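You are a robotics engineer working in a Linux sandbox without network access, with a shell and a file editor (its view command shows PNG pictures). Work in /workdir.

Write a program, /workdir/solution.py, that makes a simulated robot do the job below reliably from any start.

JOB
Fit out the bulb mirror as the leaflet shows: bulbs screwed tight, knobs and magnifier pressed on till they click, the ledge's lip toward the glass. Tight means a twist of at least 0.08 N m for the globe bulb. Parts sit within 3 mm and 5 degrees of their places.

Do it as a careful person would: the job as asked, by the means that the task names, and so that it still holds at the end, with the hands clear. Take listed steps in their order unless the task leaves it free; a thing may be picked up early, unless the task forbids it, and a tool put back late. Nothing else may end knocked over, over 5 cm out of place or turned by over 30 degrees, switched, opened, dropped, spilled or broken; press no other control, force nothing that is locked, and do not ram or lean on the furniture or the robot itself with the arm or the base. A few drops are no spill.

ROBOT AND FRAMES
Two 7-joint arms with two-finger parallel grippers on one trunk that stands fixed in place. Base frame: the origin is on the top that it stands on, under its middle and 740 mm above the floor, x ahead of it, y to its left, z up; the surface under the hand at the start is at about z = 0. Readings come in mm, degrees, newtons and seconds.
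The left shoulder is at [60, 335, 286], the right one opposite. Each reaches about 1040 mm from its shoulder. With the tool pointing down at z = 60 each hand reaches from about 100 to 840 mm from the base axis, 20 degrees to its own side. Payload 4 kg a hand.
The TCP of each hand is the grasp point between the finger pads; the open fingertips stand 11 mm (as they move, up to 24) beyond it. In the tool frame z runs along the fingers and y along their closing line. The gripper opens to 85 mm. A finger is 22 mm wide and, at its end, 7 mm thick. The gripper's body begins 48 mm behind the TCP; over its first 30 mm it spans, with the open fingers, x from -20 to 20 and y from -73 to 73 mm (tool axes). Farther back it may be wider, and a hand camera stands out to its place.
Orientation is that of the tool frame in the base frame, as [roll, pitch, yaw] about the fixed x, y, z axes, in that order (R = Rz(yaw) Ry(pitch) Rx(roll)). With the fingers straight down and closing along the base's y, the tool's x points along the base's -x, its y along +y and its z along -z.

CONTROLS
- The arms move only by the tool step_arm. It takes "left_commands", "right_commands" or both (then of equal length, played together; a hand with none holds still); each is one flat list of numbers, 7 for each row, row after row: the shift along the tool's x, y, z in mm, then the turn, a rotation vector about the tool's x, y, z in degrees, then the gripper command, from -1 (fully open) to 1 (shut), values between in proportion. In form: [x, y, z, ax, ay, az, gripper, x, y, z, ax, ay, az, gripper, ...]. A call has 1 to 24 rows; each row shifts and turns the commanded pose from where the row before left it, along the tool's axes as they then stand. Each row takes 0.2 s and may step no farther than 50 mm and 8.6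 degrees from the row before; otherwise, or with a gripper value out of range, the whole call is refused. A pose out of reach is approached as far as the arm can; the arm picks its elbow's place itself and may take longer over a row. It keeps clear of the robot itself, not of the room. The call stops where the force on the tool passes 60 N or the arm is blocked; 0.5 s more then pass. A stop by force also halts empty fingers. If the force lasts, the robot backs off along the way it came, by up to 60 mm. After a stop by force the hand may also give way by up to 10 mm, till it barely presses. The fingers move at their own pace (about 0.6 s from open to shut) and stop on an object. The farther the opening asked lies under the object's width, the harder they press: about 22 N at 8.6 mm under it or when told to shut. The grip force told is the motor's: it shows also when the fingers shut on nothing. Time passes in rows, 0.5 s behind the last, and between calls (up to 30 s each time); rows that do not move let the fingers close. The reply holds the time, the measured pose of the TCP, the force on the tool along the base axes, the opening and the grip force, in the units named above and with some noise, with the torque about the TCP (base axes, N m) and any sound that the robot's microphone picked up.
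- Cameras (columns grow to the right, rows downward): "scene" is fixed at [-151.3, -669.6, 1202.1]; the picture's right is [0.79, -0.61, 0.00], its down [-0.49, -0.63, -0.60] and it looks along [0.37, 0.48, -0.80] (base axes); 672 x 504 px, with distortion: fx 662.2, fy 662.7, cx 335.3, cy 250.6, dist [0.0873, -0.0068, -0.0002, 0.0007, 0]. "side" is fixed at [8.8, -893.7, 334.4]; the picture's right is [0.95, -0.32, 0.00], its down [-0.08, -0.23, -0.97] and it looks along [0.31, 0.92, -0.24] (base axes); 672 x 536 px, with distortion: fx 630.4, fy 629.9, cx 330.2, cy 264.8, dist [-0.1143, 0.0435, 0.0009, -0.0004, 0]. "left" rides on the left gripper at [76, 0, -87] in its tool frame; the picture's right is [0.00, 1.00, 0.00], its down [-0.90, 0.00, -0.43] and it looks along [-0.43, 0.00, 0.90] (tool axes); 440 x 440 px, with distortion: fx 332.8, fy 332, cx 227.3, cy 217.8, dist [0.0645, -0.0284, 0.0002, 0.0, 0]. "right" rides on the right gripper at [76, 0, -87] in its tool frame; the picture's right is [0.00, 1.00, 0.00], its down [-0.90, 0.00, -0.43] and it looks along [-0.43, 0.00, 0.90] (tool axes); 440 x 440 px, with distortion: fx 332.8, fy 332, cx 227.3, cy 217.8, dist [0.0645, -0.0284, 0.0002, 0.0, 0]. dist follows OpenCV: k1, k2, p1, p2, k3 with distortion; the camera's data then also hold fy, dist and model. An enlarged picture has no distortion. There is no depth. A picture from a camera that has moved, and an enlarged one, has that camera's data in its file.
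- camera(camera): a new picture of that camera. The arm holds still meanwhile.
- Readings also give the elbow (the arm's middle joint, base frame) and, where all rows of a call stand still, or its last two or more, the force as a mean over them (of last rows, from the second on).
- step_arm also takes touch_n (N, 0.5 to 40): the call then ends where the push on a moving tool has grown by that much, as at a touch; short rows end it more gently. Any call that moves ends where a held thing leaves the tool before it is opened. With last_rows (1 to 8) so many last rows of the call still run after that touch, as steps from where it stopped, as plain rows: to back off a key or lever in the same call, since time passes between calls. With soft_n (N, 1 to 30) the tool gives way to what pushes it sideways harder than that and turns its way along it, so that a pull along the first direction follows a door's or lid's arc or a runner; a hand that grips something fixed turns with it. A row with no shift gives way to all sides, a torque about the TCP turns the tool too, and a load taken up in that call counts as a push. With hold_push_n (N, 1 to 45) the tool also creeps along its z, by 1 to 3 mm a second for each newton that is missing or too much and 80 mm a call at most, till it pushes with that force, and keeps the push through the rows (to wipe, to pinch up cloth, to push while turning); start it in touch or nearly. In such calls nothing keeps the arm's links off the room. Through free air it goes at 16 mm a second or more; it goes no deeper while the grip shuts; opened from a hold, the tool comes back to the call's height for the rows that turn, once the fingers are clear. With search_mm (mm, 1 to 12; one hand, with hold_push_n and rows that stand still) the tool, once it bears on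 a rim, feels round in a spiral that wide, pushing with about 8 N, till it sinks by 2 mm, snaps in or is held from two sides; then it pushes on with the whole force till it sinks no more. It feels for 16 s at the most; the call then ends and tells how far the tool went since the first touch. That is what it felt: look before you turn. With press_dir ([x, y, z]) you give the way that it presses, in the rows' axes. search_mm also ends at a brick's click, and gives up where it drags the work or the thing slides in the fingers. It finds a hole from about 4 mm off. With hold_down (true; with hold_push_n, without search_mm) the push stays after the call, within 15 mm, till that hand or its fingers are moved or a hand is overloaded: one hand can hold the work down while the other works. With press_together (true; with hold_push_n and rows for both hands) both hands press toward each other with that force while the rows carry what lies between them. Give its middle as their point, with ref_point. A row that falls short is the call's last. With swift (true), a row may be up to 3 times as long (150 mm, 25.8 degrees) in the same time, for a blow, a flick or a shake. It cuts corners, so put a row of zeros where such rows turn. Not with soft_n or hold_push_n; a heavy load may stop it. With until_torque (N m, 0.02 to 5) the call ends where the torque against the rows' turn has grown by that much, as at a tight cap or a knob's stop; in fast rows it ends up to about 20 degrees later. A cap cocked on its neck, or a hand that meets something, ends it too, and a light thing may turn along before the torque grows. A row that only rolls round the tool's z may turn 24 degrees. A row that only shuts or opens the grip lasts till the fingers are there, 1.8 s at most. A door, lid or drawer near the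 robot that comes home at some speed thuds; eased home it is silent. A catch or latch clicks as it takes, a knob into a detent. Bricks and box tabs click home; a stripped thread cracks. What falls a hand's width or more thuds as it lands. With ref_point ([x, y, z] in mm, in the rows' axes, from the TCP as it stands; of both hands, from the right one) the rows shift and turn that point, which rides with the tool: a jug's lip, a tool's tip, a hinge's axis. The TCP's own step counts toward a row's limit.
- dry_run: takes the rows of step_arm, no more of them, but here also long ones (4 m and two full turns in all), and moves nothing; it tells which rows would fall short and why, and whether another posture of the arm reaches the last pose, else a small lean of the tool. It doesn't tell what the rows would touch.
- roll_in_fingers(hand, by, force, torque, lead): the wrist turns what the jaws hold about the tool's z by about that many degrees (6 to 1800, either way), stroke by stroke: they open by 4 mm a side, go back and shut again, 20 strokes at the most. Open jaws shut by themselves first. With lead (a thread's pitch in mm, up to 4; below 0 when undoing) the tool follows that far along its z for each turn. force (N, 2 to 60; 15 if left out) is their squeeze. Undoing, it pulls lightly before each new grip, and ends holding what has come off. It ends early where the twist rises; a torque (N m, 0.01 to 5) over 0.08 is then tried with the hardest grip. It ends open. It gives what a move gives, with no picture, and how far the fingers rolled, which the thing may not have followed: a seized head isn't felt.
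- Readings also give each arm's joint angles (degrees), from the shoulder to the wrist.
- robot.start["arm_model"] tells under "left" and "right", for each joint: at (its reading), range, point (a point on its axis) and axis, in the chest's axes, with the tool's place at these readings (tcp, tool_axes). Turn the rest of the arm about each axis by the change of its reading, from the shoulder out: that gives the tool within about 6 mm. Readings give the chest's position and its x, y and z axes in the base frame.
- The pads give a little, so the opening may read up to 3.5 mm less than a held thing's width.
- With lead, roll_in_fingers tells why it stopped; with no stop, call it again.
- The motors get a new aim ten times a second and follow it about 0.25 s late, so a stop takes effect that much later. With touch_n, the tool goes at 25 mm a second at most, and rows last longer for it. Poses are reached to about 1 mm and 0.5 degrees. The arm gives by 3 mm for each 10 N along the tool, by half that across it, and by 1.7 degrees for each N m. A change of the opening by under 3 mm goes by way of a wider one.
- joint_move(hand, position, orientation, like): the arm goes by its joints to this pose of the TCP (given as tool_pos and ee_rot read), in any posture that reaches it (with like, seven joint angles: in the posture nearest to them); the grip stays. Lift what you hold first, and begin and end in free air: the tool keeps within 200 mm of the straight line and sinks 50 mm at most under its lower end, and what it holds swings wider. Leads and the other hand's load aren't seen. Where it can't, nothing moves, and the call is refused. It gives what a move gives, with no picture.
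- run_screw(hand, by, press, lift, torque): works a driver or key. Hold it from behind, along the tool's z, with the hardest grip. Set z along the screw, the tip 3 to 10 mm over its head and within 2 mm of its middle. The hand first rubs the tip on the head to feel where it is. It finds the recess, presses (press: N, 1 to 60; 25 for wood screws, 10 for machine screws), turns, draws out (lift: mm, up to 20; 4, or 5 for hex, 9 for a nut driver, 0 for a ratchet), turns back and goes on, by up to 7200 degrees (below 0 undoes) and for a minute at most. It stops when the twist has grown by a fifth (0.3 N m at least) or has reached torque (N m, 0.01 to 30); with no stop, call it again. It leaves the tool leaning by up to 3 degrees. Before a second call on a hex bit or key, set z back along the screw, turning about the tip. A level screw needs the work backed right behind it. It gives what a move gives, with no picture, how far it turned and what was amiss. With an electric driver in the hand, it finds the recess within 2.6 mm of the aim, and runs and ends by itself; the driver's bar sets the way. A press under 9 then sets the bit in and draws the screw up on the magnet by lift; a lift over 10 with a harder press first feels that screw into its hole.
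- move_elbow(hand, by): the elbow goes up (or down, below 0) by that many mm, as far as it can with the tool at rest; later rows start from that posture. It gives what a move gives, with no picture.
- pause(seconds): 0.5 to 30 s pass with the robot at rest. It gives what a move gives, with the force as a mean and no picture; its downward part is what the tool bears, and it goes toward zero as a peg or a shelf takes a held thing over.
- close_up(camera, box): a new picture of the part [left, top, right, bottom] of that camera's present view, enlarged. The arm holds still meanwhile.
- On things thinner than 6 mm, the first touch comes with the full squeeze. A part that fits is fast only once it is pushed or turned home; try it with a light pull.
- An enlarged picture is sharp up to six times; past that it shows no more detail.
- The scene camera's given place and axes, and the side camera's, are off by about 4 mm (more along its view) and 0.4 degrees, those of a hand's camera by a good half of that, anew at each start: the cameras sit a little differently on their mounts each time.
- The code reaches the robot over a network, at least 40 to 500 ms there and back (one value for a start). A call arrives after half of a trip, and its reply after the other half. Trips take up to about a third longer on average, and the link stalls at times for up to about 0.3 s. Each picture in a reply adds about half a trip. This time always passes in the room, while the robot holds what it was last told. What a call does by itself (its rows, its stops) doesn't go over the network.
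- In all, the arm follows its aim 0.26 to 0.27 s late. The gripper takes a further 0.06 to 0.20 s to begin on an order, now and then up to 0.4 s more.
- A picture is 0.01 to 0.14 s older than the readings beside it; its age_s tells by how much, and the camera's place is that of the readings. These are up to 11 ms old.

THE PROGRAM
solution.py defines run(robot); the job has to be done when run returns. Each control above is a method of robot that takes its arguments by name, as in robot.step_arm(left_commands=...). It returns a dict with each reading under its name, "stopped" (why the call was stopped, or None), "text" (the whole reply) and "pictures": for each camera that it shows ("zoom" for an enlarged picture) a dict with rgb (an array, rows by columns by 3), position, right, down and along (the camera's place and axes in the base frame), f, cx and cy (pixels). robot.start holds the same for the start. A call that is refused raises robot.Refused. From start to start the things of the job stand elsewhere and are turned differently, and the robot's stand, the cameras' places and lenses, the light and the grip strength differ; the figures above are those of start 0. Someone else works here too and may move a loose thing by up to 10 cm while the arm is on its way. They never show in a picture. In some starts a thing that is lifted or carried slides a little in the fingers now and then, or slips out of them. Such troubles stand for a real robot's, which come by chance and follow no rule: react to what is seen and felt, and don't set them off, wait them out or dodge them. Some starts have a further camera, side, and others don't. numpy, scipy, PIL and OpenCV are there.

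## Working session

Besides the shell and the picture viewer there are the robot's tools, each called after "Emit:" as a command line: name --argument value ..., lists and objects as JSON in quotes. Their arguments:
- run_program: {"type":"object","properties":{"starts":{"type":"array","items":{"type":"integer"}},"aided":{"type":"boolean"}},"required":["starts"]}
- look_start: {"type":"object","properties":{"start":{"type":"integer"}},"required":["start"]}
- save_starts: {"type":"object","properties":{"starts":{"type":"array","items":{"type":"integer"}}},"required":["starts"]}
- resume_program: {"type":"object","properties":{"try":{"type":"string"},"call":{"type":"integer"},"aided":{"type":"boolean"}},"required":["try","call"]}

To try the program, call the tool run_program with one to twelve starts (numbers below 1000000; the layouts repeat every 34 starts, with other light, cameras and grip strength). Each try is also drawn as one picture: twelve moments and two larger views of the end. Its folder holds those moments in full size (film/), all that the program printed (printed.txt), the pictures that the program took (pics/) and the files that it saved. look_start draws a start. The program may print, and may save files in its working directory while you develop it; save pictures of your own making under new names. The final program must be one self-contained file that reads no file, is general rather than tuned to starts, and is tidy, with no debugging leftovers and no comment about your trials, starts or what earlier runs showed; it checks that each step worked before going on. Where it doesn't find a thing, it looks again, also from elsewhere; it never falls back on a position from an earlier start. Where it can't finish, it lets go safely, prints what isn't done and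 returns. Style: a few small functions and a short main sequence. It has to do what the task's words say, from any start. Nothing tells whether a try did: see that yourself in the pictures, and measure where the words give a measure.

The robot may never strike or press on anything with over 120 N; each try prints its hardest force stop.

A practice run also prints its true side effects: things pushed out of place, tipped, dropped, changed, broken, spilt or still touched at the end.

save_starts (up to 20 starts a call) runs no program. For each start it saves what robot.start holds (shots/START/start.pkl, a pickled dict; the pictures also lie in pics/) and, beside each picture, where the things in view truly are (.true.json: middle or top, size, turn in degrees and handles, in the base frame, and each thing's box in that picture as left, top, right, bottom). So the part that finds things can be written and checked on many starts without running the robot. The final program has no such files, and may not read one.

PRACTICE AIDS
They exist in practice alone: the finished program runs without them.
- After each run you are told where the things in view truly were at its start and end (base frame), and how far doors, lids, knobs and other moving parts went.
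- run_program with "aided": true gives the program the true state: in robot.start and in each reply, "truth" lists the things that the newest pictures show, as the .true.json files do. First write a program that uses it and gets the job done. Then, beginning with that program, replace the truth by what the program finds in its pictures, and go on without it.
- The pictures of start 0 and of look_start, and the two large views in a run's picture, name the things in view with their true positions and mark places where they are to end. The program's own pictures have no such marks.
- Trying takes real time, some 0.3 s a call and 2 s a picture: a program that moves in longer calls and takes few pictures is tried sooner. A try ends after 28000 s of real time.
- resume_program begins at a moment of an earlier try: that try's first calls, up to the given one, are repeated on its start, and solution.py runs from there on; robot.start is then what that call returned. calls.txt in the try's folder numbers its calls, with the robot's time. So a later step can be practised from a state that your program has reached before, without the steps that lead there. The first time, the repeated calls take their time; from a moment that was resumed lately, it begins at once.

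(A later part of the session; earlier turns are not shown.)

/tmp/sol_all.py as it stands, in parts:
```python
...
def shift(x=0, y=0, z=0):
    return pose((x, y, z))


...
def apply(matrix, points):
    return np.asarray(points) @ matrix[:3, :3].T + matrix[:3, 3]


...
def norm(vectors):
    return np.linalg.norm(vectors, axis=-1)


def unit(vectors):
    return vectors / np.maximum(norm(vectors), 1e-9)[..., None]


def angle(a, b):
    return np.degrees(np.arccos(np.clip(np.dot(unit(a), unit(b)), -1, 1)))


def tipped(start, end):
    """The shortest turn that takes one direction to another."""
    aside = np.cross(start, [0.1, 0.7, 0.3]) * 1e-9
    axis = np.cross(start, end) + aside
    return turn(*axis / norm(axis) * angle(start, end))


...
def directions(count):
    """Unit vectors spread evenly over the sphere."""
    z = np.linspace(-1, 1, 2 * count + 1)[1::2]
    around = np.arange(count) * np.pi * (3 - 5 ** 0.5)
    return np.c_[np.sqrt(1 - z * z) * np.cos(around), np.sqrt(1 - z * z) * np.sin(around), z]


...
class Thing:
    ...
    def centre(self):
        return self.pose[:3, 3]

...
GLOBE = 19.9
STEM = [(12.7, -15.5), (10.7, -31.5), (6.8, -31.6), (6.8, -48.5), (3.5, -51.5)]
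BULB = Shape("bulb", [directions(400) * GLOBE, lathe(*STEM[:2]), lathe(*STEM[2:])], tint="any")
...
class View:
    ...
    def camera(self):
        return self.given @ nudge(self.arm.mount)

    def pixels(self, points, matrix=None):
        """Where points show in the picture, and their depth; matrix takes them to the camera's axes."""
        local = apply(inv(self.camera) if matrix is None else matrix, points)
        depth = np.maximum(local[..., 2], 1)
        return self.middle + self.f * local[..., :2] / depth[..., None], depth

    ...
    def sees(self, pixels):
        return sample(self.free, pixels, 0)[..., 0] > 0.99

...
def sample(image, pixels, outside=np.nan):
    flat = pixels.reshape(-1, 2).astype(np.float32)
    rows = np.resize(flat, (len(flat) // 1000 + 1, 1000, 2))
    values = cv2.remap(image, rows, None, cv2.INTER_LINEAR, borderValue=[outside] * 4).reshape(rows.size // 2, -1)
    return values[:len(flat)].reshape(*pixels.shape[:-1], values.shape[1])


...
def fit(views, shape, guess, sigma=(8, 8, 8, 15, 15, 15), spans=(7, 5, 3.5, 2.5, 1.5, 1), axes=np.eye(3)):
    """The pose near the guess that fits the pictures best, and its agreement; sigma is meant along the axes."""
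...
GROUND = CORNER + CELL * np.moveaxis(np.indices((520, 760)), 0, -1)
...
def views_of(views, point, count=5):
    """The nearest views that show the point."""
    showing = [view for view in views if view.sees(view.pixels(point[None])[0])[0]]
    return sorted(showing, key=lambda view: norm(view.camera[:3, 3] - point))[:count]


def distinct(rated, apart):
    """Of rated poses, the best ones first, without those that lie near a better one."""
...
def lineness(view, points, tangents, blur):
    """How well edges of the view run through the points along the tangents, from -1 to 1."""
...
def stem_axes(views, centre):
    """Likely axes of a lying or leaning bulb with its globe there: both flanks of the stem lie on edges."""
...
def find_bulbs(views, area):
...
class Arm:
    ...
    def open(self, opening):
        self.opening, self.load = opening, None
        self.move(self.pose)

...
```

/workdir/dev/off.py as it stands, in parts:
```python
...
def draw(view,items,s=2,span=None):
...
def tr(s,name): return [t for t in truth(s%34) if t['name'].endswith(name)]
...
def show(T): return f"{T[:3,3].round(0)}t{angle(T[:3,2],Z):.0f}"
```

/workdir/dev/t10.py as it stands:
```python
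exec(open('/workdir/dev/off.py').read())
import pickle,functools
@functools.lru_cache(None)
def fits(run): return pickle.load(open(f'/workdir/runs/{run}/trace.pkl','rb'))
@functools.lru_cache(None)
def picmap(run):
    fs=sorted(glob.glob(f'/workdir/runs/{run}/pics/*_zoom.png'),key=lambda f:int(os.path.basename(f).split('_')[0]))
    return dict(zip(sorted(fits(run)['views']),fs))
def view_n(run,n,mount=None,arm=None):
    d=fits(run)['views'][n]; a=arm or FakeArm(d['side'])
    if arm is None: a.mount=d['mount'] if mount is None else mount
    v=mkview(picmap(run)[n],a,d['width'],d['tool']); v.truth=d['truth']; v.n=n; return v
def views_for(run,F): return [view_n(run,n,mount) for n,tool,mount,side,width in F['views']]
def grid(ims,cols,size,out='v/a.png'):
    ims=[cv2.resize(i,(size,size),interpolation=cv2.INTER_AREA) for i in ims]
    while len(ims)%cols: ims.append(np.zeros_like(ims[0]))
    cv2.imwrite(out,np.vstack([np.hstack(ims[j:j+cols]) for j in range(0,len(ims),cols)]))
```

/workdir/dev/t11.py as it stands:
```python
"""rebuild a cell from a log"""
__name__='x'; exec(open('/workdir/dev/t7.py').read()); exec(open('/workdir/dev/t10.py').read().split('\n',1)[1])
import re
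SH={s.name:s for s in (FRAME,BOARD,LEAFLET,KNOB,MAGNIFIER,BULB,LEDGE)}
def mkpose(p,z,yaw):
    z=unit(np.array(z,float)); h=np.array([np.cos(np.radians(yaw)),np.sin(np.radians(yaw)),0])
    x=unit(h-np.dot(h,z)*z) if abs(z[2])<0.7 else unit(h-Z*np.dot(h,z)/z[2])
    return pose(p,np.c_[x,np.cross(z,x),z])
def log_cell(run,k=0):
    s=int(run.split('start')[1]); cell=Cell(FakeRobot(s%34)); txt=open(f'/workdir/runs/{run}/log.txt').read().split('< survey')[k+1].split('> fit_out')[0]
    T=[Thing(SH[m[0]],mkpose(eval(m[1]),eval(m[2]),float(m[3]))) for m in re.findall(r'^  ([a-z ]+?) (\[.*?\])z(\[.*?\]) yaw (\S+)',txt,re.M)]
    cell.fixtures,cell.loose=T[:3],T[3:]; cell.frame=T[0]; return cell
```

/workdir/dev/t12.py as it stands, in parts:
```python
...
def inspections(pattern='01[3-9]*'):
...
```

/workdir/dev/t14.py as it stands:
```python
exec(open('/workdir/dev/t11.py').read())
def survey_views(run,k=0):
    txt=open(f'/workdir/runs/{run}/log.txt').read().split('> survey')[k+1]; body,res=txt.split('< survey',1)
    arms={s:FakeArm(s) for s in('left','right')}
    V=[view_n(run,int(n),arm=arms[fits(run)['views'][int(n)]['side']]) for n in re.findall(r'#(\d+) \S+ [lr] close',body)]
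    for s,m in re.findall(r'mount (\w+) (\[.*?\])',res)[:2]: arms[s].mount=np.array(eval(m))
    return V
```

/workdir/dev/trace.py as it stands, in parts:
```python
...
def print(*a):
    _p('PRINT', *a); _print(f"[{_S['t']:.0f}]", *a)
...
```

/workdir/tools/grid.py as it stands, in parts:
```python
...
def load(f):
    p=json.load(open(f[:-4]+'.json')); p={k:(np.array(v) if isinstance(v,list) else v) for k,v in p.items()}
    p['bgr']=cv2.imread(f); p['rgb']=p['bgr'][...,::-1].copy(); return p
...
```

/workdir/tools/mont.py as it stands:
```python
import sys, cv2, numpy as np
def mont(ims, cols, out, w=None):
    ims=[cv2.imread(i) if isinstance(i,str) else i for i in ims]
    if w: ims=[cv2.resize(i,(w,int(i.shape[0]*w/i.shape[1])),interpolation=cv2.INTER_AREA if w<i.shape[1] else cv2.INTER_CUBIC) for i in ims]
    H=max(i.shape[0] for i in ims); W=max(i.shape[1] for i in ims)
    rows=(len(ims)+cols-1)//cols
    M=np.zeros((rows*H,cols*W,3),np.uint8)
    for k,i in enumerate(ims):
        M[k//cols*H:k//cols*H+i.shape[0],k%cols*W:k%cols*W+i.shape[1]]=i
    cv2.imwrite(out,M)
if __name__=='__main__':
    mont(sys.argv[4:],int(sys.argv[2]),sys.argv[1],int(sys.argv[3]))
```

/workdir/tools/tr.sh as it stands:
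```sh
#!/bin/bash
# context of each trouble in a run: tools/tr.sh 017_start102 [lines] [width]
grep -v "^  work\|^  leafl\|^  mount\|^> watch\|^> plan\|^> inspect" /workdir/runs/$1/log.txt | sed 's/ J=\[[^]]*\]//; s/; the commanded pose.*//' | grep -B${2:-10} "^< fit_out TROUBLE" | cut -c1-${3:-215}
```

```bash
cd /workdir && for s in 104 117; do echo == $s; grep -A22 "^> press" runs/018_start$s/log.txt | sed 's/ J=\[[^]]*\]//; s/ M=\[[^]]*\]//; s/ r=\[[^]]*\]//; s/; the commanded pose.*//' | grep -v "dry" | cut -c1-170 | head -24; grep -c "^> press" runs/018_start$s/log.txt; grep "soft insert" runs/018_start$s/log.txt; done; for s in 109 114; do echo == $s; grep -A24 "^< plan.*move" runs/018_start$s/log.txt | sed 's/ J=\[[^]]*\]//; s/ M=\[[^]]*\]//; s/ r=\[[^]]*\]//; s/; the commanded pose.*//' | cut -c1-170 | head -30; done
```

```text
== 104
> press t=507 #240 
    #242 513.4 r step_24  p=[331.7,-504.8,291.9] F=[-0.1,0.0,-0.1] w=44.0 
    #243 514.6 r step_3  p=[289.7,-530.2,300.7] F=[0.1,-0.1,0.6] w=44.0 
    #245 519.6 l step_19  p=[393.2,109.3,130.0] F=[1.0,-0.2,-0.4] w=85.2 
    #246 521.0 l step_1  p=[392.7,110.1,130.1] F=[0.3,0.3,0.2] w=0.0 
    #247 522.2 l step_3  p=[392.3,107.7,97.9] F=[-0.9,0.0,0.9] w=0.0 
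    #248 523.1 l step_1  p=[392.4,108.9,97.4] F=[0.4,0.2,-0.2] w=0.0 
    #249 524.9 l step_5 {'touch_n': 4} p=[392.1,108.7,86.0] F=[-0.2,0.0,1.0] w=0.0 ['heard: snap','stopped in row 5 (left hand): the force on the tool changed by as much 
    #250 526.2 l step_3  p=[391.1,109.0,126.2] F=[-0.2,0.2,0.4] w=0.0 
> check t=526 #250 
    #251 528.1 l step_1  p=[391.1,109.0,125.8] F=[0.1,0.7,0.7] w=84.5 
    #253 533.2 l step_19  p=[421.7,161.4,210.9] F=[0.6,1.2,-1.4] w=84.5 
    #254 533.2 l close  p=[421.7,161.4,210.9] F=[0.6,1.2,-1.4] w=84.5 
    #256 539.6 l step_24  p=[423.8,64.2,209.4] F=[-0.1,0.1,-0.1] w=84.5 
    #257 540.7 l step_2  p=[422.8,57.9,210.3] F=[-0.2,0.0,-0.2] w=84.5 
    #258 540.7 l close  p=[422.8,57.9,210.3] F=[-0.2,0.0,-0.2] w=84.5 
  fit[check] ag=0.81 d=[0.0,-0.0,0.3,-0.5,0.6,0.9] knob [392.5,109.2,52.7]z[-0.02,0.01,1.00] T1.3 true [392.0, 109.0, 52.0] yaw 139.0 T1 err [0.5,0.2,0.7]
  fit[refit_frame] ag=0.91 d=[0.2,0.1,0.5,-0.1,-0.0,-0.0] frame [280.0,39.8,39.8]z[-0.01,0.00,1.00] T0.8 true [285.0, 39.0, 28.0] yaw 87.0 T1 err [0.1,0.5,0.8]
< check cpu 2.1 
< fit_out cpu 20.5 DONE the right knob
> fit_out t=541 #258 the magnifier
> inspect t=541 #258 [240.5,-302.2,16.6]z[-0.01,0.05,1.00]
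    #259 542.8 r step_1  p=[290.2,-530.0,300.5] F=[0.1,-0.1,0.3] w=84.6 
--
2
(soft insert) 10.192228993825026
(soft insert) 3.9550840959438034
(soft insert) 4.218288096907671
== 117
> press t=741 #326 
    #328 748.3 l step_24  p=[390.7,400.5,292.8] F=[0.3,0.3,0.1] w=85.4 
    #329 751.1 l step_10  p=[290.0,530.3,300.7] F=[0.1,-0.4,-0.4] w=85.4 
    #331 755.1 r step_12  p=[369.8,-121.3,130.0] F=[0.3,-0.3,0.4] w=44.4 
    #332 756.5 r step_1  p=[369.9,-121.2,130.1] F=[-0.4,0.2,0.0] w=0.0 
    #333 757.9 r step_3  p=[369.0,-121.3,95.3] F=[0.1,0.6,1.2] w=0.0 
    #334 759.9 r step_5 {'touch_n': 4} p=[369.8,-120.7,85.9] F=[-0.8,0.8,1.1] w=0.0 ['heard: snap','stopped in row 5 (right hand): the force on the tool changed by as muc
    #335 761.4 r step_3  p=[369.8,-121.0,126.2] F=[-1.1,0.1,0.6] w=0.0 
> check t=761 #335 
    #336 763.6 r step_1  p=[369.7,-120.8,125.7] F=[0.7,-0.2,0.5] w=85.1 
    #338 769.1 r step_19  p=[399.1,-171.6,208.3] F=[0.1,0.3,-0.1] w=85.1 
    #339 769.1 r close  p=[399.1,-171.6,208.3] F=[0.1,0.3,-0.1] w=85.1 
    #341 776.2 r step_24  p=[399.8,-75.3,207.9] F=[0.4,0.3,0.2] w=85.1 
    #342 777.4 r step_2  p=[399.7,-69.0,207.7] F=[-0.6,-0.6,-0.1] w=85.1 
    #343 777.4 r close  p=[399.7,-69.0,207.7] F=[-0.6,-0.6,-0.1] w=85.1 
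  fit[check] ag=0.81 d=[0.1,0.1,0.6,0.7,0.1,-0.3] knob [369.6,-120.9,52.2]z[-0.00,-0.01,1.00] T0.8 true [369.0, -121.0, 52.0] yaw -164.0 T0 err [0.6,0.1,0.2]
  fit[refit_frame] ag=0.90 d=[-0.1,0.1,0.6,-0.1,0.1,0.0] frame [326.3,4.2,40.4]z[0.00,-0.00,1.00] T0.1 true [324.0, -1.0, 29.0] yaw -15.0 T0 err [0.9,0.4,0.4]
< check cpu 2.0 
< fit_out cpu 12.9 DONE the right knob
> fit_out t=777 #343 the magnifier
> inspect t=777 #343 [353.1,-286.6,15.0]z[0.03,-0.06,1.00]
    #344 779.6 r step_1  p=[399.6,-69.1,207.6] F=[0.1,-0.8,0.4] w=85.1 
    #346 784.9 r step_18  p=[395.9,-329.2,172.0] F=[0.1,-0.1,-0.4] w=85.1 
1
(soft insert) 8.412303550814045
(soft insert) 4.402947757177245
(soft insert) 8.282765617603843
== 109
< plan cpu 1.0 ['r 14.0 w39 lean20 rel90 move', 'l 14.4 w39 lean35 rel102 move']
> pick_up t=2045 #819 
    #821 2050.7 l step_10  p=[287.9,532.7,299.5] F=[0.0,0.6,-0.5] w=85.2 
    #823 2056.9 r step_24  p=[308.7,157.2,198.5] F=[0.5,0.4,0.7] w=84.8 
    #824 2059.1 r step_7  p=[153.2,260.8,111.7] F=[0.2,-0.1,-1.3] w=84.8 
    #825 2059.1 r close  p=[153.2,260.8,111.7] F=[0.2,-0.1,-1.3] w=84.8 
  fit[pick_up] ag=0.71 d=[-0.5,0.3,0.1,0.8,0.0,0.0] bulb [144.0,266.6,19.7]z[-0.96,-0.01,0.30] T72.8 true [159.0, 267.0, 16.0] yaw -106.0 T73 err [0.3,-0.3,-1.0]
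    #826 2060.4 r step_1  p=[153.1,260.8,111.4] F=[0.2,0.4,0.9] w=54.9 
    #827 2061.4 r step_2  p=[152.0,261.2,87.6] F=[-1.0,0.3,-0.1] w=54.9 
    #828 2063.6 r step_8 {'touch_n': 4} p=[150.9,263.4,50.2] F=[-0.3,0.2,-0.2] w=54.9 
    #829 2064.3 r step_1  p=[152.3,261.6,44.8] F=[-0.5,0.5,-0.8] w=54.9 
    #830 2065.8 r step_1  p=[152.2,262.2,46.4] F=[0.7,0.9,3.5] w=36.0 
    #831 2067.8 r step_7  p=[152.9,262.1,114.8] F=[0.5,-0.7,-1.0] w=36.0 
> set_down t=2068 #831 
    #833 2075.5 r step_24  p=[416.8,-336.5,179.9] F=[0.0,0.3,-1.4] w=36.0 
    #834 2076.7 r step_3  p=[421.5,-337.8,79.4] F=[-0.4,1.0,0.5] w=36.0 
    #835 2079.4 r step_24 {'touch_n': 3} p=[421.1,-340.4,52.6] F=[0.9,-0.2,-0.3] w=36.0 ['stopped in row 11 (right hand): the force on the tool changed by as much as was 
    #836 2080.6 r step_1  p=[421.0,-340.4,52.6] F=[1.2,-0.2,1.1] w=52.2 
    #837 2081.9 r step_4  p=[421.9,-339.8,102.9] F=[0.5,-0.5,-0.7] w=52.2 
> inspect t=2082 #837 [416.8,-348.0,26.4]z[-0.01,-0.95,0.30]
    #838 2083.3 r step_1  p=[422.1,-339.7,102.8] F=[0.4,0.2,0.8] w=85.7 
    #840 2089.4 r step_24  p=[414.0,-401.1,181.7] F=[0.8,0.9,0.8] w=85.7 
    #841 2090.6 r step_3  p=[415.7,-408.5,183.0] F=[-0.5,1.2,0.3] w=85.7 
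    #842 2090.6 r close  p=[415.7,-408.5,183.0] F=[-0.5,1.2,0.3] w=85.7 
    #844 2096.6 r step_24  p=[469.7,-318.0,181.5] F=[-0.4,0.3,0.3] w=85.7 
== 114
< plan cpu 1.7 ['l 12.4 w39 lean7 rel66 move', 'l 12.4 w39 lean7 rel66 move']
> pick_up t=1883 #727 
    #729 1891.3 l step_19  p=[483.9,374.8,124.2] F=[-0.6,0.3,-0.5] w=84.7 
    #730 1891.3 l close  p=[483.9,374.8,124.2] F=[-0.6,0.3,-0.5] w=84.7 
  fit[pick_up] ag=0.83 d=[0.1,-0.3,0.3,0.4,0.6,0.0] bulb [482.5,371.0,27.4]z[-0.26,0.91,0.32] T71.4 true [488.0, 357.0, 22.0] yaw 76.0 T73 err [-1.3,-0.6,0.3]
    #731 1892.8 l step_1  p=[483.8,374.7,124.5] F=[0.2,0.4,0.2] w=54.8 
    #732 1893.9 l step_2  p=[484.9,374.7,94.3] F=[0.2,-0.2,-0.3] w=54.8 
    #733 1896.2 l step_8 {'touch_n': 4} p=[481.4,373.1,54.9] F=[1.1,-0.3,-0.1] w=54.8 
    #734 1897.1 l step_1  p=[483.2,374.8,53.3] F=[-0.4,-0.8,-0.8] w=54.8 
    #735 1898.3 l step_1  p=[483.1,374.7,53.1] F=[-0.1,-0.5,-0.1] w=37.0 
    #736 1900.2 l step_6  p=[484.8,373.8,121.8] F=[0.0,0.3,-1.3] w=37.0 
> set_down t=1900 #736 
    #738 1907.9 l step_24  p=[276.8,-295.8,181.8] F=[0.3,0.1,-0.3] w=37.0 
    #739 1909.2 l step_3  p=[275.0,-291.8,78.3] F=[0.1,0.7,-0.1] w=37.0 
    #740 1911.9 l step_24 {'touch_n': 3} p=[274.7,-291.7,53.1] F=[0.4,0.0,-0.2] w=37.0 ['stopped in row 11 (left hand): the force on the tool changed by as much as was as
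    #741 1913.2 l step_1  p=[274.7,-291.7,53.0] F=[0.3,0.2,0.0] w=53.6 
    #742 1914.7 l step_4  p=[272.4,-292.1,103.8] F=[0.2,0.6,-0.3] w=53.6 
> inspect t=1915 #742 [271.4,-293.6,27.0]z[0.45,0.84,0.31]
    #743 1915.9 r step_1  p=[290.6,-531.2,298.3] F=[0.7,0.7,0.0] w=85.1 
    #745 1923.1 l step_24  p=[447.1,417.8,267.9] F=[-0.7,0.7,0.0] w=53.6 
    #746 1925.2 l step_7  p=[288.1,528.6,300.4] F=[0.6,0.6,-0.9] w=53.6 
    #747 1927.9 l joint  p=[289.8,529.6,299.7] F=[0.6,0.0,0.0] w=53.6 
    #749 1931.2 r step_10  p=[330.2,-276.6,182.4] F=[0.0,0.3,0.5] w=85.1 
    #750 1931.2 r close  p=[330.2,-276.6,182.4] F=[0.0,0.3,0.5] w=85.1 
    #751 1933.2 l joint  p=[289.9,529.6,299.7] F=[-0.4,-0.6,0.3] w=53.6 
```

```bash
cd /workdir && tools/tr.sh 018_start109 10 200 | sed 's/ M=\[[^]]*\]//'; tools/tr.sh 018_start118 10 200| sed 's/ M=\[[^]]*\]//'; grep "#21[0-7] " runs/018_start120/log.txt | sed 's/.* J=/J=/'; sed -n '/^PRINT/,+14p' runs/018_start120/log.txt | cut -c1-220 | sed 's/ M=\[[^]]*\]//'
```

```text
    #277 546.6 r step_19  p=[265.8,-363.3,100.7] r=[-179.5,19.7,9.6] F=[0.1,-0.3,-0.3] w=84.8 
    #278 546.6 r close  p=[265.8,-363.3,100.7] r=[-179.5,19.7,9.6] F=[0.1,-0.3,-0.3] w=84.8 
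  fit[pick_up] ag=0.86 d=[-0.3,0.1,0.0,0.4,-0.1,0.2] magnifier [260.8,-363.6,15.4]z[-0.01,-0.01,1.00] T0.9 true [260.0, -363.0, 15.0] yaw 32.0 T0 err [0.8,-0.6,0.4]
    #279 547.7 r step_1  p=[265.7,-363.1,101.1] r=[-179.5,19.4,9.6] F=[0.1,0.0,0.3] w=70.0 
    #280 548.7 r step_2  p=[265.6,-362.7,69.4] r=[-179.5,19.4,9.6] F=[-0.2,-0.7,-0.6] w=70.0 
    #281 550.9 r step_8 {'touch_n': 4} p=[267.4,-363.4,31.1] r=[-180.0,19.8,9.4] F=[0.4,-0.2,0.4] w=70.0 
    #282 551.7 r step_1  p=[265.8,-363.1,28.8] r=[-179.8,19.1,9.0] F=[-0.8,0.1,-1.0] w=70.0 
    #283 553.3 r step_1  p=[266.6,-363.4,32.1] r=[-179.9,19.2,9.0] F=[1.7,-0.4,8.2] w=0.0 
    #284 555.2 r step_1  p=[266.2,-363.3,32.2] r=[-179.9,19.2,9.0] F=[-0.3,-0.3,-0.4] w=70.5 
< pick_up TROUBLE the right hand missed the magnifier
< fit_out TROUBLE the right hand missed the magnifier
    #371 895.0 l step_19  p=[496.3,362.2,138.2] r=[-179.9,-0.6,-68.3] F=[0.5,0.5,0.3] w=85.7 
    #372 895.0 l close  p=[496.3,362.2,138.2] r=[-179.9,-0.6,-68.3] F=[0.5,0.5,0.3] w=85.7 
  fit[pick_up] ag=0.79 d=[-0.3,-0.1,0.1,-0.3,0.1,-0.1] bulb [494.5,362.1,59.0]z[-0.00,0.02,1.00] T1.3 true [494.0, 362.0, 41.0] yaw 22.0 T0 err [0.5,-0.3,2.0]
    #373 896.6 l step_1  p=[496.2,362.5,138.1] r=[179.6,-0.7,-68.3] F=[-0.3,0.1,0.6] w=56.7 
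    #374 897.8 l step_2  p=[494.3,361.5,107.0] r=[-179.8,-1.1,-68.3] F=[0.0,0.3,0.2] w=56.7 ['heard: thud']
    #375 900.1 l step_8 {'touch_n': 4} p=[493.3,362.4,70.2] r=[-179.9,-1.1,-68.3] F=[-0.2,0.0,-0.3] w=56.7 
    #376 901.0 l step_1  p=[494.3,361.9,65.8] r=[179.6,-0.7,-68.3] F=[0.4,0.9,0.9] w=56.7 
    #377 902.3 l step_1  p=[494.3,362.0,66.0] r=[179.6,-0.7,-68.3] F=[0.3,0.2,0.7] w=0.0 
    #378 903.9 l step_1  p=[494.3,362.0,66.0] r=[179.6,-0.7,-68.3] F=[-0.4,-0.3,-0.1] w=56.1 
< pick_up TROUBLE the left hand missed the bulb
< fit_out TROUBLE the left hand missed the bulb
J=[131,-67,86,123,-112,-81,124] 
J=[131,-67,86,123,-112,-81,124] 
J=[131,-67,86,123,-112,-81,124] 
J=[132,-69,90,125,-107,-78,121] 
J=[133,-73,94,126,-101,-77,119] 
J=[133,-74,95,126,-101,-77,119] 
J=[133,-74,95,126,-101,-77,119] 
J=[131,-67,86,123,-112,-81,124] 
> place t=377 #217 
PRINT Looking again, as no hand can get there.
> clear_hands t=377 #247 
    #248 389.2 l step_1  p=[290.2,529.7,299.9] r=[-179.7,0.2,34.8] F=[0.8,-0.4,0.0] w=28.8 J=[-45,1,-4,107,0,72,6] 
    #249 391.1 r step_6  p=[410.4,-314.9,180.6] r=[179.7,0.1,16.9] F=[-0.4,0.2,-0.5] w=27.2 J=[129,-60,78,116,-122,-87,130] 
> set_down t=391 #249 
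    #251 396.4 r step_12  p=[342.0,-444.0,61.8] r=[179.7,0.3,-28.2] F=[-0.9,-0.7,0.0] w=27.2 J=[106,-67,92,133,-106,-73,96] 
    #252 399.2 r step_21 {'touch_n': 3} p=[340.5,-443.0,33.7] r=[179.7,0.4,-28.1] F=[-0.4,0.0,-0.2] w=27.2 J=[108,-69,97,134,-101,-71,93] ['stopped in row 11 (right hand): the force on the tool changed
    #253 400.5 r step_1  p=[341.8,-443.9,33.7] r=[179.8,0.3,-28.1] F=[0.2,-0.5,-0.6] w=43.1 J=[107,-70,97,134,-101,-71,93] 
    #254 402.1 r step_4  p=[341.4,-443.6,83.4] r=[179.7,0.2,-28.2] F=[-0.2,0.4,0.2] w=43.1 J=[105,-63,90,132,-111,-73,98] 
    #256 405.6 r step_12  p=[290.7,-531.2,300.3] r=[-179.8,-0.1,-34.8] F=[0.1,-0.4,0.5] w=43.1 J=[80,-53,59,108,-136,-101,122] 
    #257 417.5 r joint  p=[290.4,-529.9,300.0] r=[-179.9,0.2,-35.1] F=[-0.6,-0.3,-0.1] w=43.1 J=[-30,1,11,107,-0,72,6] 
> survey t=418 #257 
    #258 419.0 l step_1  p=[290.2,529.7,299.8] r=[-179.7,0.2,34.8] F=[-0.1,1.1,-0.2] w=85.2 J=[-45,1,-4,107,0,72,6] 
    #260 425.2 l step_24  p=[217.3,382.1,395.7] r=[-179.9,-0.2,-84.8] F=[0.1,0.1,-0.5] w=85.2 J=[-21,-21,-1,106,-1,95,105] 
    #261 426.4 l step_2  p=[211.4,376.2,400.9] r=[179.9,0.3,-90.1] F=[-0.2,0.0,-0.1] w=85.2 J=[-19,-22,-1,105,-0,96,108] 
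PRINT The mirror is fitted out.
```

```bash
cd /workdir && grep -h "^  magnifier" runs/018_start109/log.txt | cut -c1-80; python3 - <<'E'
import re,glob,numpy as np,collections
C=collections.Counter(); ev=collections.Counter()
for d in sorted(glob.glob('runs/01[78]_start*')):
    ph='';last={}; n=0; big=[]
    for l in open(d+'/log.txt'):
        if l.startswith('> '): ph=l.split()[1]
        m=re.match(r'\s+#(\d+) (\S+) ([lr]) (\w+).* J=\[(.*?)\]',l)
        if m:
            J=np.array(eval('['+m[5]+']')); a=abs(J[2]); C[ph,min(a//30,3)]+=1
            if a>45 and last.get(m[3],0)<=45: ev[ph]+=1; n+=1
            last[m[3]]=a
    print(d,n,end='; ')
print()
for ph in sorted({p for p,_ in C}): print(ph,[C[ph,k] for k in range(4)],ev[ph])
E
```

```text
  magnifier [261.2,-363.8,15.5]z[-0.01,0.00,1.00] yaw -0.9
  magnifier [306.4,-319.2,16.2]z[0.00,-0.00,1.00] yaw 0.9
runs/017_start102 12; runs/017_start103 18; runs/017_start107 16; runs/017_start110 18; runs/017_start111 15; runs/017_start115 34; runs/017_start116 31; runs/017_start131 33; runs/018_start104 5; runs/018_start109 19; runs/018_start114 10; runs/018_start117 25; runs/018_start118 15; runs/018_start119 18; runs/018_start120 16; runs/018_start121 21; runs/018_start124 14; runs/018_start125 12; runs/018_start127 13; runs/018_start149 32; 
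 [50, 15, 9, 6] 19
check [986, 410, 51, 13] 55
clear_hands [132, 71, 2, 0] 6
hand_over [209, 106, 29, 7] 14
insert [1061, 432, 43, 8] 8
inspect [1216, 446, 58, 16] 45
pick_up [1637, 376, 25, 12] 19
place [227, 98, 16, 2] 18
press [17, 6, 0, 0] 0
screw [3738, 696, 1, 0] 18
set_down [15, 5, 0, 4] 0
survey [1697, 838, 131, 6] 126
watch [563, 294, 46, 3] 49
```

```bash
cd /workdir && python3 - <<'E'
import re,glob,numpy as np,collections
A=collections.defaultdict(list)
for d in sorted(glob.glob('runs/01[78]_start*')):
    for l in open(d+'/log.txt'):
        m=re.match(r'  fit\[(refit_load|pick_up|check)\] ag=(\S+) d=\S+ (\w+)',l)
        if m: A[m[1],m[3]].append((float(m[2]),d[14:]))
for k in sorted(A): print(k,len(A[k]),sorted(A[k])[:7],np.median([a for a,_ in A[k]]))
E
cat > dev/t23.py <<'E'
exec(open('/workdir/dev/t14.py').read())
run='018_start149'; V=[view_n(run,n) for n in (613,617)]; c=np.array([531.7,216.8,26])
ims=[]
for ag,W in find_bulbs(V,norm(GROUND-c[:2])<60): print('   ',round(ag,2),show(W),W[:3,2].round(2))
print(stem_axes(V,c))
T=shift(*c)@tipped(Z,unit(np.array([-0.55,-0.72,0.42]))); print(fit(V,BULB,T,(2,2,2,6,6,6),(3,2,1.5,1)))
W=shift(*c)@tipped(Z,unit(np.array([0.29,0.84,-0.46]))); W,ag=fit(V,BULB,W,(2,2,2,6,6,6),(3,2,1.5,1)); print(ag)
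ims=[draw(v,[(BULB,X_)],2) for X_ in (T,W) for v in V]
grid(ims,4,440)
E
python3 dev/t23.py
```

```text
('check', 'bulb') 117 [(0.66, '117'), (0.67, '118'), (0.68, '116'), (0.68, '117'), (0.68, '127'), (0.68, '127'), (0.68, '131')] 0.75
('check', 'knob') 40 [(0.75, '127'), (0.77, '131'), (0.78, '103'), (0.78, '116'), (0.78, '127'), (0.78, '131'), (0.79, '109')] 0.81
('check', 'ledge') 20 [(0.6, '119'), (0.65, '110'), (0.65, '127'), (0.67, '131'), (0.71, '104'), (0.72, '111'), (0.73, '114')] 0.76
('check', 'magnifier') 20 [(0.82, '103'), (0.85, '127'), (0.87, '115'), (0.88, '125'), (0.88, '131'), (0.88, '149'), (0.89, '109')] 0.9
('pick_up', 'bulb') 125 [(0.06, '116'), (0.47, '149'), (0.53, '131'), (0.57, '117'), (0.65, '103'), (0.65, '120'), (0.66, '121')] 0.79
('pick_up', 'knob') 43 [(0.64, '120'), (0.65, '109'), (0.65, '116'), (0.66, '107'), (0.66, '117'), (0.66, '125'), (0.67, '111')] 0.7
('pick_up', 'ledge') 27 [(0.0, '107'), (0.6, '109'), (0.73, '131'), (0.74, '131'), (0.75, '111'), (0.76, '118'), (0.77, '102')] 0.83
('pick_up', 'magnifier') 21 [(0.84, '115'), (0.84, '121'), (0.85, '131'), (0.86, '109'), (0.86, '149'), (0.87, '102'), (0.87, '111')] 0.88
('refit_load', 'bulb') 129 [(0.38, '149'), (0.52, '109'), (0.56, '117'), (0.57, '131'), (0.57, '131'), (0.59, '102'), (0.59, '116')] 0.7
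('refit_load', 'knob') 40 [(0.53, '125'), (0.56, '110'), (0.56, '116'), (0.56, '118'), (0.57, '131'), (0.58, '109'), (0.58, '125')] 0.635
('refit_load', 'ledge') 40 [(0.59, '116'), (0.61, '102'), (0.62, '117'), (0.63, '111'), (0.64, '103'), (0.64, '109'), (0.64, '115')] 0.7
('refit_load', 'magnifier') 20 [(0.73, '109'), (0.74, '110'), (0.74, '125'), (0.75, '127'), (0.76, '107'), (0.76, '111'), (0.76, '114')] 0.785
    0.56 [531. 216.  26.]t116 [ 0.28  0.85 -0.44]
    0.69 [546. 274.  20.]t124 [ 0.79  0.25 -0.57]
[array([-0.14,  0.98,  0.15]), array([ 0.19,  0.95, -0.26]), array([-0.22,  0.67, -0.71])]
(array([[  0.79,  -0.28,  -0.55, 531.12],
       [ -0.28,   0.63,  -0.72, 216.41],
       [  0.55,   0.72,   0.42,  25.98],
       [  0.  ,   0.  ,   0.  ,   1.  ]]), np.float32(0.7430045))
0.5669174
```

View /workdir/v/a.png

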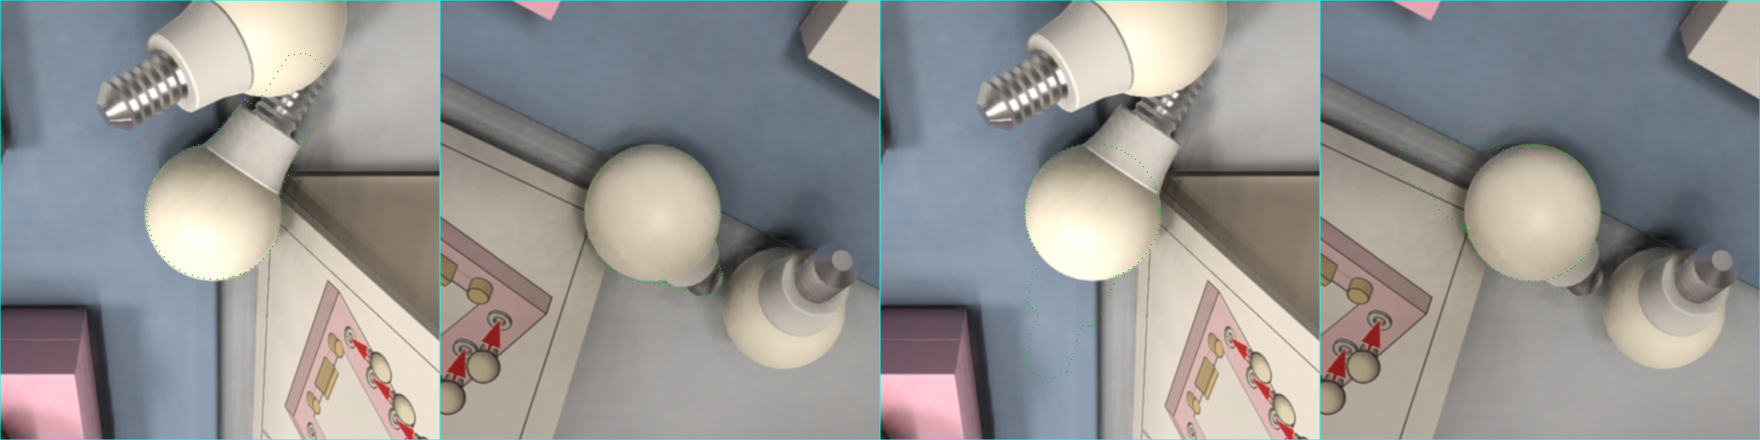

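```bash
cd /workdir && cat dev/t12.py | head -30; cat > dev/t24.py <<'E'
"""dataset of lying bulbs: (run, view ids, mounts, true pose)"""
exec(open('/workdir/dev/t14.py').read()); exec(open('/workdir/dev/t12.py').read().split('\n',2)[2])
def true_bulb(V,t):
    """pose from truth centre + tilt, best yaw by agreement"""
    c=np.array(t['centre']); best=[]
    for a in range(0,360,15):
        z=np.array([np.sin(np.radians(t['tilt']))*np.cos(np.radians(a)),np.sin(np.radians(t['tilt']))*np.sin(np.radians(a)),np.cos(np.radians(t['tilt']))])
        T=shift(*c+16*z)@tipped(Z,z); W,ag=fit(V,BULB,T,(2,2,2,4,4,4),(4,3,2,1.5,1))
        if norm(apply(W,(0,0,-16))-c)<4: best.append((ag,W))
    return max(best,key=lambda p:p[0],default=(0,None))
D=[]
for run,name,c,ns,res in inspections(sys.argv[1]):
    if name!='bulb' or not os.path.exists(f'/workdir/runs/{run}/trace.pkl'): continue
    V=[view_n(run,n) for n in ns]
    if not V: continue
    for t in V[-1].truth:
        if t['name'].endswith('bulb') and 'centre' in t and t['tilt']>25 and norm(np.array(t['centre'])-c)<30:
            ag,W=true_bulb(V,t); print(run,ns,t['centre'],t['tilt'],round(float(ag),2),flush=True)
            if ag>0.45: D.append((run,ns,W))
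pickle.dump(D,open(sys.argv[2],'wb'))
E
(timeout 570 python3 dev/t24.py '01[34]*' /tmp/d1.pkl > /tmp/a.txt & timeout 570 python3 dev/t24.py '01[678]*' /tmp/d2.pkl > /tmp/b.txt; wait); wc -l /tmp/a.txt /tmp/b.txt; awk '{print $NF}' /tmp/a.txt /tmp/b.txt | sort | uniq -c | head -12; ls -la /tmp/d?.pkl
```

```text
"""inspect views of all traced runs: list of (run, shape name, guess centre, [n...])"""
exec(open('/workdir/dev/t10.py').read())
import re
def inspections(pattern='01[3-9]*'):
    for d in sorted(glob.glob('/workdir/runs/'+pattern)):
        run=os.path.basename(d)
        if not os.path.exists(d+'/trace.pkl'): continue
        txt=open(d+'/log.txt').read()
        for m in re.finditer(r'^> inspect t=\d+ #\d+ (\[.*?\])z.*?\n(.*?)^< inspect cpu \S+ (\w+) (.*?)$',txt,re.S|re.M):
            if 'TROUBLE' in m[2]: continue
            ns=[int(x) for x in re.findall(r'#(\d+) \S+ [lr] close',m[2])]
            yield run,m[3],np.array(eval(m[1])),ns,m[4]
def truth_near(v,name,c):
    ts=[t for t in v.truth if t['name'].endswith(name) and 'centre' in t]
    return min(ts,key=lambda t:norm(np.array(t['centre'])-c))
   4 /tmp/a.txt
  29 /tmp/b.txt
  33 total
      1 0.72
      1 0.74
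      1 0.75
      1 0.76
      1 0.77
      2 0.78
      4 0.79
      5 0.8
      9 0.81
      4 0.82
      1 0.83
      2 0.84
-rw-r--r-- 1 agent agent  852 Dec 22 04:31 /tmp/d1.pkl
-rw-r--r-- 1 agent agent 5363 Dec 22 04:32 /tmp/d2.pkl
```

```bash
cd /workdir && cat > dev/t25.py <<'E'
"""rank of the true stem axis"""
exec(open('/workdir/dev/t14.py').read())
D=pickle.load(open('/tmp/d1.pkl','rb'))+pickle.load(open('/tmp/d2.pkl','rb'))
def merits(views,centre):
    axes = directions(3000)
    axes = axes[(abs(axes[:, 2]) < 0.72) & (centre[2] - 48 * axes[:, 2] > 2)]
    heights = np.arange(-18, -49, -3)
    radii = np.interp(-heights, [-z for _, z in STEM], [r for r, _ in STEM])[:, None]
    M=dict(a=0,b=0,c=0,d=0)
    for view in views:
        ray = unit(centre - view.camera[:3, 3])
        middle, aside = heights[:, None] * axes[:, None], radii * unit(np.cross(axes, ray))[:, None]
        flanks = np.maximum(lineness(view, centre + middle + np.array([aside, -aside]), axes[:, None], 1.2), -0.1)
        inner = lineness(view, centre + middle + np.array([0*aside,0.4*aside,-0.4*aside]), axes[:, None], 1.2).mean(axis=0)
        shown = norm(np.cross(middle + aside, ray)) > GLOBE + 2
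        base = (flanks.min(axis=0) + 0.2 * flanks.max(axis=0) - 0.1)
        M['a'] = M['a'] + (shown * base).sum(axis=1)
        M['b'] = M['b'] + (shown * (base-0.5*inner)).sum(axis=1)
        M['c'] = M['c'] + (shown * (base-inner)).sum(axis=1)
        M['d'] = M['d'] + (shown * (base-np.maximum(inner,0))).sum(axis=1)
    return axes,M
def rank(axes,merit,true):
    best = distinct([(merit[k], shift(*axes[k])) for k in np.argsort(-merit)[:400]], 0.3)
    return next((k for k,w in enumerate(best) if angle(w[:3,3],true)<12),99)
R={}
for run,ns,W in D:
    sets=[[view_n(run,n) for n in ns]]
    try:
        S=survey_views(run,0); s=int(run.split('start')[1])
        if any(norm(np.array(t['centre'])-apply(W,(0,0,-16)))<5 for t in tr(s,'bulb')): sets.append(views_of(S,W[:3,3],9))
    except Exception: pass
    for j,V in enumerate(sets):
        axes,M=merits(V,W[:3,3]+[.5,-.5,.5])
        for k in M: R.setdefault((j,k),[]).append(rank(axes,M[k],W[:3,2]))
for k in sorted(R): print(k,R[k])
E
python3 dev/t25.py
```

```text
(0, 'a') [0, 0, 0, 0, 0, 0, 0, 0, 0, 0, 0, 0, 2, 0, 2, 99, 2, 2, 99, 99, 0, 0, 0, 0, 0, 99, 99, 0, 0, 0, 1, 0, 3]
(0, 'b') [0, 0, 0, 0, 0, 0, 0, 0, 0, 0, 0, 0, 2, 0, 0, 0, 0, 1, 1, 1, 0, 0, 0, 0, 0, 0, 99, 0, 0, 0, 99, 0, 99]
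(0, 'c') [0, 99, 2, 0, 0, 0, 0, 1, 2, 0, 0, 1, 6, 0, 0, 0, 0, 0, 0, 0, 0, 0, 0, 0, 0, 0, 99, 0, 0, 0, 99, 0, 99]
(0, 'd') [0, 99, 1, 0, 0, 0, 0, 0, 99, 0, 0, 0, 99, 0, 0, 99, 0, 1, 99, 99, 0, 0, 0, 0, 0, 0, 99, 0, 0, 0, 9, 0, 3]
(1, 'a') [0, 0, 0, 0, 0, 0, 0, 0, 0, 0, 99, 0, 99, 99, 99, 99, 99, 99, 0, 0, 0, 0, 0, 0, 0, 99]
(1, 'b') [0, 0, 99, 0, 0, 0, 0, 0, 0, 0, 2, 2, 2, 2, 2, 2, 2, 2, 99, 0, 99, 0, 0, 0, 0, 3]
(1, 'c') [0, 99, 99, 0, 99, 2, 5, 1, 1, 99, 99, 99, 7, 7, 99, 7, 7, 10, 99, 0, 7, 0, 0, 0, 0, 99]
(1, 'd') [0, 99, 99, 0, 1, 0, 3, 0, 0, 0, 1, 3, 1, 1, 1, 1, 1, 1, 99, 0, 99, 0, 0, 0, 99, 1]
```

```bash
cd /workdir && cat > dev/t26.py <<'E'
"""final stem axis by number of candidates"""
exec(open('/workdir/dev/t25.py').read().split('def rank')[0])
R={}
for run,ns,W in D[int(sys.argv[1])::2]:
    sets=[[view_n(run,n) for n in ns]]
    try:
        S=survey_views(run,0); s=int(run.split('start')[1])
        if any(norm(np.array(t['centre'])-apply(W,(0,0,-16)))<5 for t in tr(s,'bulb')): sets.append(views_of(S,W[:3,3],9))
    except Exception: pass
    for j,V in enumerate(sets):
        c=W[:3,3]+[.5,-.5,.5]; axes,M=merits(V,c); t=time.time()
        for k in 'ab':
            best = distinct([(M[k][i], shift(*axes[i])) for i in np.argsort(-M[k])[:900]], 0.25)[:16]
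            F=[fit(V[:5],BULB,shift(*c)@tipped(Z,w[:3,3]),(1,1,1,4,4,4),(3.5,2.5,1.5,1)) for w in best]
            for n in (3,8,16):
                T,ag=max(F[:n],key=lambda p:p[1]); R.setdefault((j,k,n),[]).append(int(angle(T[:3,2],W[:3,2])))
            good=max([a for T,a in F if angle(T[:3,2],W[:3,2])<12],default=0); bad=max([a for T,a in F if angle(T[:3,2],W[:3,2])>25],default=0)
            R.setdefault((j,k,99),[]).append(f'{good*100:.0f}/{bad*100:.0f}')
        R.setdefault((j,'t',0),[]).append(round((time.time()-t)/2,1))
for k in sorted(R): print(k,*R[k])
E
(python3 dev/t26.py 0 > /tmp/a.txt & python3 dev/t26.py 1 > /tmp/b.txt; wait); cat /tmp/a.txt; echo; cat /tmp/b.txt
```

```text
(0, 'a', 3) 0 0 0 0 0 0 119 120 129 42 1 0 0 0 1 13 122
(0, 'a', 8) 0 0 0 0 0 0 2 0 0 42 1 0 0 0 1 13 1
(0, 'a', 16) 0 0 0 0 0 0 2 0 0 0 1 0 0 0 1 13 1
(0, 'a', 99) 78/61 78/62 83/62 81/65 78/61 82/65 74/64 81/60 81/59 80/65 80/71 81/59 79/61 82/65 84/62 77/66 76/69
(0, 'b', 3) 0 0 0 0 0 8 2 0 0 10 1 0 0 17 1 13 83
(0, 'b', 8) 0 0 0 0 0 8 2 0 0 10 1 0 0 17 1 13 66
(0, 'b', 16) 0 0 0 0 0 8 2 0 0 10 1 0 0 17 1 13 75
(0, 'b', 99) 78/61 78/61 83/63 81/70 78/61 76/65 74/64 81/64 81/64 69/64 80/68 81/59 79/61 0/65 84/62 77/66 0/65
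(0, 't', 0) 1.0 1.1 1.2 1.1 1.2 1.2 1.2 1.1 1.1 0.9 1.1 1.2 1.1 1.1 1.1 1.2 1.0
(1, 'a', 3) 62 1 3 0 6 38 38 38 42 0 1 3 0 129
(1, 'a', 8) 62 1 3 0 6 38 147 38 146 0 1 3 0 33
(1, 'a', 16) 62 1 3 0 6 147 147 147 146 0 1 3 0 160
(1, 'a', 99) 59/61 67/54 71/61 67/54 65/56 0/68 0/68 0/67 0/67 64/60 71/53 74/65 76/68 0/70
(1, 'b', 3) 62 32 2 0 8 1 1 1 1 0 1 3 0 23
(1, 'b', 8) 62 44 2 0 8 1 1 1 1 0 1 3 0 3
(1, 'b', 16) 62 63 2 0 8 1 1 1 1 0 1 3 0 3
(1, 'b', 99) 59/61 0/53 66/50 67/54 64/53 76/67 77/68 76/64 78/67 64/59 71/53 74/65 76/68 78/70
(1, 't', 0) 1.1 2.3 2.4 2.4 1.6 2.1 2.0 2.0 1.9 1.8 2.6 2.4 2.3 1.7

(0, 'a', 3) 0 0 0 6 0 0 0 120 6 113 1 0 10 0 0 0
(0, 'a', 8) 0 0 0 6 0 0 0 38 6 6 1 0 10 0 0 0
(0, 'a', 16) 0 0 0 6 0 0 0 38 6 6 1 0 10 0 0 0
(0, 'a', 99) 79/61 79/63 79/62 82/64 82/65 83/65 74/58 0/65 79/66 79/65 74/63 80/69 79/65 85/67 78/54 72/58
(0, 'b', 3) 0 8 0 6 0 10 0 0 6 10 0 0 0 0 0 0
(0, 'b', 8) 0 8 0 6 0 10 0 0 6 10 0 0 0 0 0 0
(0, 'b', 16) 0 8 0 6 0 10 0 0 6 10 0 0 0 0 0 0
(0, 'b', 99) 79/61 77/63 79/62 82/64 82/65 79/66 74/58 81/64 79/66 71/64 75/63 80/69 80/67 85/67 78/54 72/59
(0, 't', 0) 1.1 1.0 1.2 1.2 0.9 1.1 1.1 1.2 1.1 1.2 1.2 1.1 1.2 1.2 1.1 1.1
(1, 'a', 3) 1 5 1 9 1 2 39 39 42 3 5 5
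(1, 'a', 8) 1 5 1 9 1 2 39 147 147 3 5 24
(1, 'a', 16) 1 5 1 9 1 2 147 147 147 3 5 24
(1, 'a', 99) 68/56 62/50 62/50 64/54 71/59 75/62 0/67 0/67 0/67 72/63 53/47 62/59
(1, 'b', 3) 1 7 1 9 9 2 1 1 1 1 10 5
(1, 'b', 8) 1 7 1 9 9 2 1 1 1 1 10 24
(1, 'b', 16) 1 7 1 9 9 2 1 1 1 1 10 24
(1, 'b', 99) 68/56 58/49 62/48 64/54 68/55 75/62 76/67 75/67 76/69 71/62 49/45 62/59
(1, 't', 0) 2.2 1.5 2.1 1.6 2.5 2.4 2.0 1.9 1.8 2.4 2.5 2.2
```

```bash
cd /workdir && cat > dev/t27.py <<'E'
exec(open('/workdir/dev/t14.py').read())
D=pickle.load(open('/tmp/d1.pkl','rb'))+pickle.load(open('/tmp/d2.pkl','rb'))
heights = np.arange(-18, -49, -3)
def feats(views,centre):
    axes = directions(3000)
    axes = axes[(abs(axes[:, 2]) < 0.72) & (centre[2] - 48 * axes[:, 2] > 2)]
    radii = np.interp(-heights, [-z for _, z in STEM], [r for r, _ in STEM])[:, None]
    out=[]
    for view in views:
        ray = unit(centre - view.camera[:3, 3])
        middle, aside = heights[:, None] * axes[:, None], radii * unit(np.cross(axes, ray))[:, None]
        L = lineness(view, centre + middle + np.array([aside, -aside,0*aside,0.45*aside,-0.45*aside]), axes[:, None], 1.2)
        shown = norm(np.cross(middle + aside, ray)) > GLOBE + 2
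        px=view.pixels(centre+middle)[0]; col=sample(view.tints['any'],px,0)
        g=sample(view.tints['any'],view.pixels(centre+directions(30)*14)[0],0).mean(axis=0)
        out.append((L,shown,col,g,view.sees(px)))
    return axes,out
S_=[]
for run,ns,W in D:
    sets=[[view_n(run,n) for n in ns]]
    try:
        S=survey_views(run,0); s=int(run.split('start')[1])
        if any(norm(np.array(t['centre'])-apply(W,(0,0,-16)))<5 for t in tr(s,'bulb')): sets.append(views_of(S,W[:3,3],9))
    except Exception: pass
    for j,V in enumerate(sets): S_.append((j,W[:3,2],*feats(V,W[:3,3]+[.5,-.5,.5])))
pickle.dump(S_,open('/tmp/feats.pkl','wb'))
E
python3 dev/t27.py; cat > dev/t28.py <<'E'
exec(open('/workdir/dev/off.py').read()); import pickle
S_=pickle.load(open('/tmp/feats.pkl','rb')); heights = np.arange(-18, -49, -3); neck=heights>-31
def rank(axes,merit,true):
    best = distinct([(merit[k], shift(*axes[k])) for k in np.argsort(-merit)[:500]], 0.25)
    return next((k for k,w in enumerate(best) if angle(w[:3,3],true)<12),99)
def base(L):
    f=np.maximum(L[:2],-.1); return f.min(axis=0)+.2*f.max(axis=0)-.1
def tint(col,g): return norm(col/(col.sum(axis=-1,keepdims=True)+1)-g/g.sum())
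def bright(col,g): return np.clip(col.sum(axis=-1)/g.sum(),0,1)
V=dict(a=lambda L,c,g:base(L), b=lambda L,c,g:base(L)-.5*L[2:].mean(axis=0),
 e=lambda L,c,g:np.where(neck,base(L),np.maximum(base(L),-L[2:].mean(axis=0)-.1)),
 f=lambda L,c,g:np.where(neck,base(L),base(L)-.5*L[2:].mean(axis=0)),
 g=lambda L,c,g:np.where(neck,base(L)+(bright(c,g)-.7),base(L)-.5*L[2:].mean(axis=0)),
 h=lambda L,c,g:np.where(neck,base(L)+(bright(c,g)-.7),np.maximum(base(L),-L[2:].mean(axis=0)-.1)),
 i=lambda L,c,g:np.where(neck,base(L)+(bright(c,g)-.7),base(L)),
 j=lambda L,c,g:np.where(neck,base(L)+(bright(c,g)-.7),0.5*base(L)),
 k=lambda L,c,g:np.where(neck,base(L)+2*(bright(c,g)-.7),np.maximum(base(L),-L[2:].mean(axis=0)-.1)),
 l=lambda L,c,g:np.where(neck,base(L)+(bright(c,g)-.6)-5*tint(c,g),np.maximum(base(L),-L[2:].mean(axis=0)-.1)),
 m=lambda L,c,g:np.where(neck,base(L)+(bright(c,g)-.7)-.5*np.maximum(L[2:].mean(axis=0),0),np.maximum(base(L),-L[2:].mean(axis=0)-.1)),
)
for k,f in V.items():
    R=[[],[]]
    for j,true,axes,out in S_:
        R[j].append(rank(axes,sum((sh*se*f(L,c,g)).sum(axis=1) for L,sh,c,g,se in out),true))
    print(k,[sorted(r)[::-1][:10] for r in R])
E
python3 dev/t28.py
```

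```text
a [[99, 99, 9, 7, 4, 4, 4, 4, 2, 1], [99, 99, 99, 99, 99, 99, 99, 99, 1, 1]]
b [[99, 99, 2, 1, 1, 1, 1, 0, 0, 0], [99, 99, 5, 2, 2, 2, 2, 2, 2, 2]]
e [[99, 99, 99, 7, 2, 1, 1, 1, 1, 0], [99, 6, 3, 2, 2, 2, 2, 2, 2, 2]]
f [[99, 99, 99, 1, 1, 1, 1, 1, 1, 0], [99, 99, 99, 1, 1, 1, 1, 1, 1, 1]]
g [[99, 99, 99, 17, 11, 3, 3, 3, 3, 1], [99, 99, 1, 0, 0, 0, 0, 0, 0, 0]]
h [[99, 99, 99, 99, 99, 3, 3, 3, 3, 3], [99, 6, 2, 1, 1, 1, 1, 1, 1, 1]]
i [[99, 99, 8, 7, 7, 3, 3, 1, 1, 1], [99, 99, 99, 99, 99, 99, 99, 99, 99, 0]]
j [[99, 99, 99, 4, 3, 3, 2, 2, 1, 1], [99, 99, 0, 0, 0, 0, 0, 0, 0, 0]]
k [[99, 99, 99, 99, 99, 99, 99, 99, 6, 2], [99, 5, 4, 1, 1, 1, 1, 1, 1, 1]]
l [[99, 99, 99, 99, 15, 3, 3, 3, 3, 2], [99, 4, 2, 1, 1, 1, 1, 1, 1, 1]]
m [[99, 99, 99, 99, 8, 3, 3, 3, 2, 2], [99, 6, 4, 1, 1, 1, 1, 1, 1, 1]]
```

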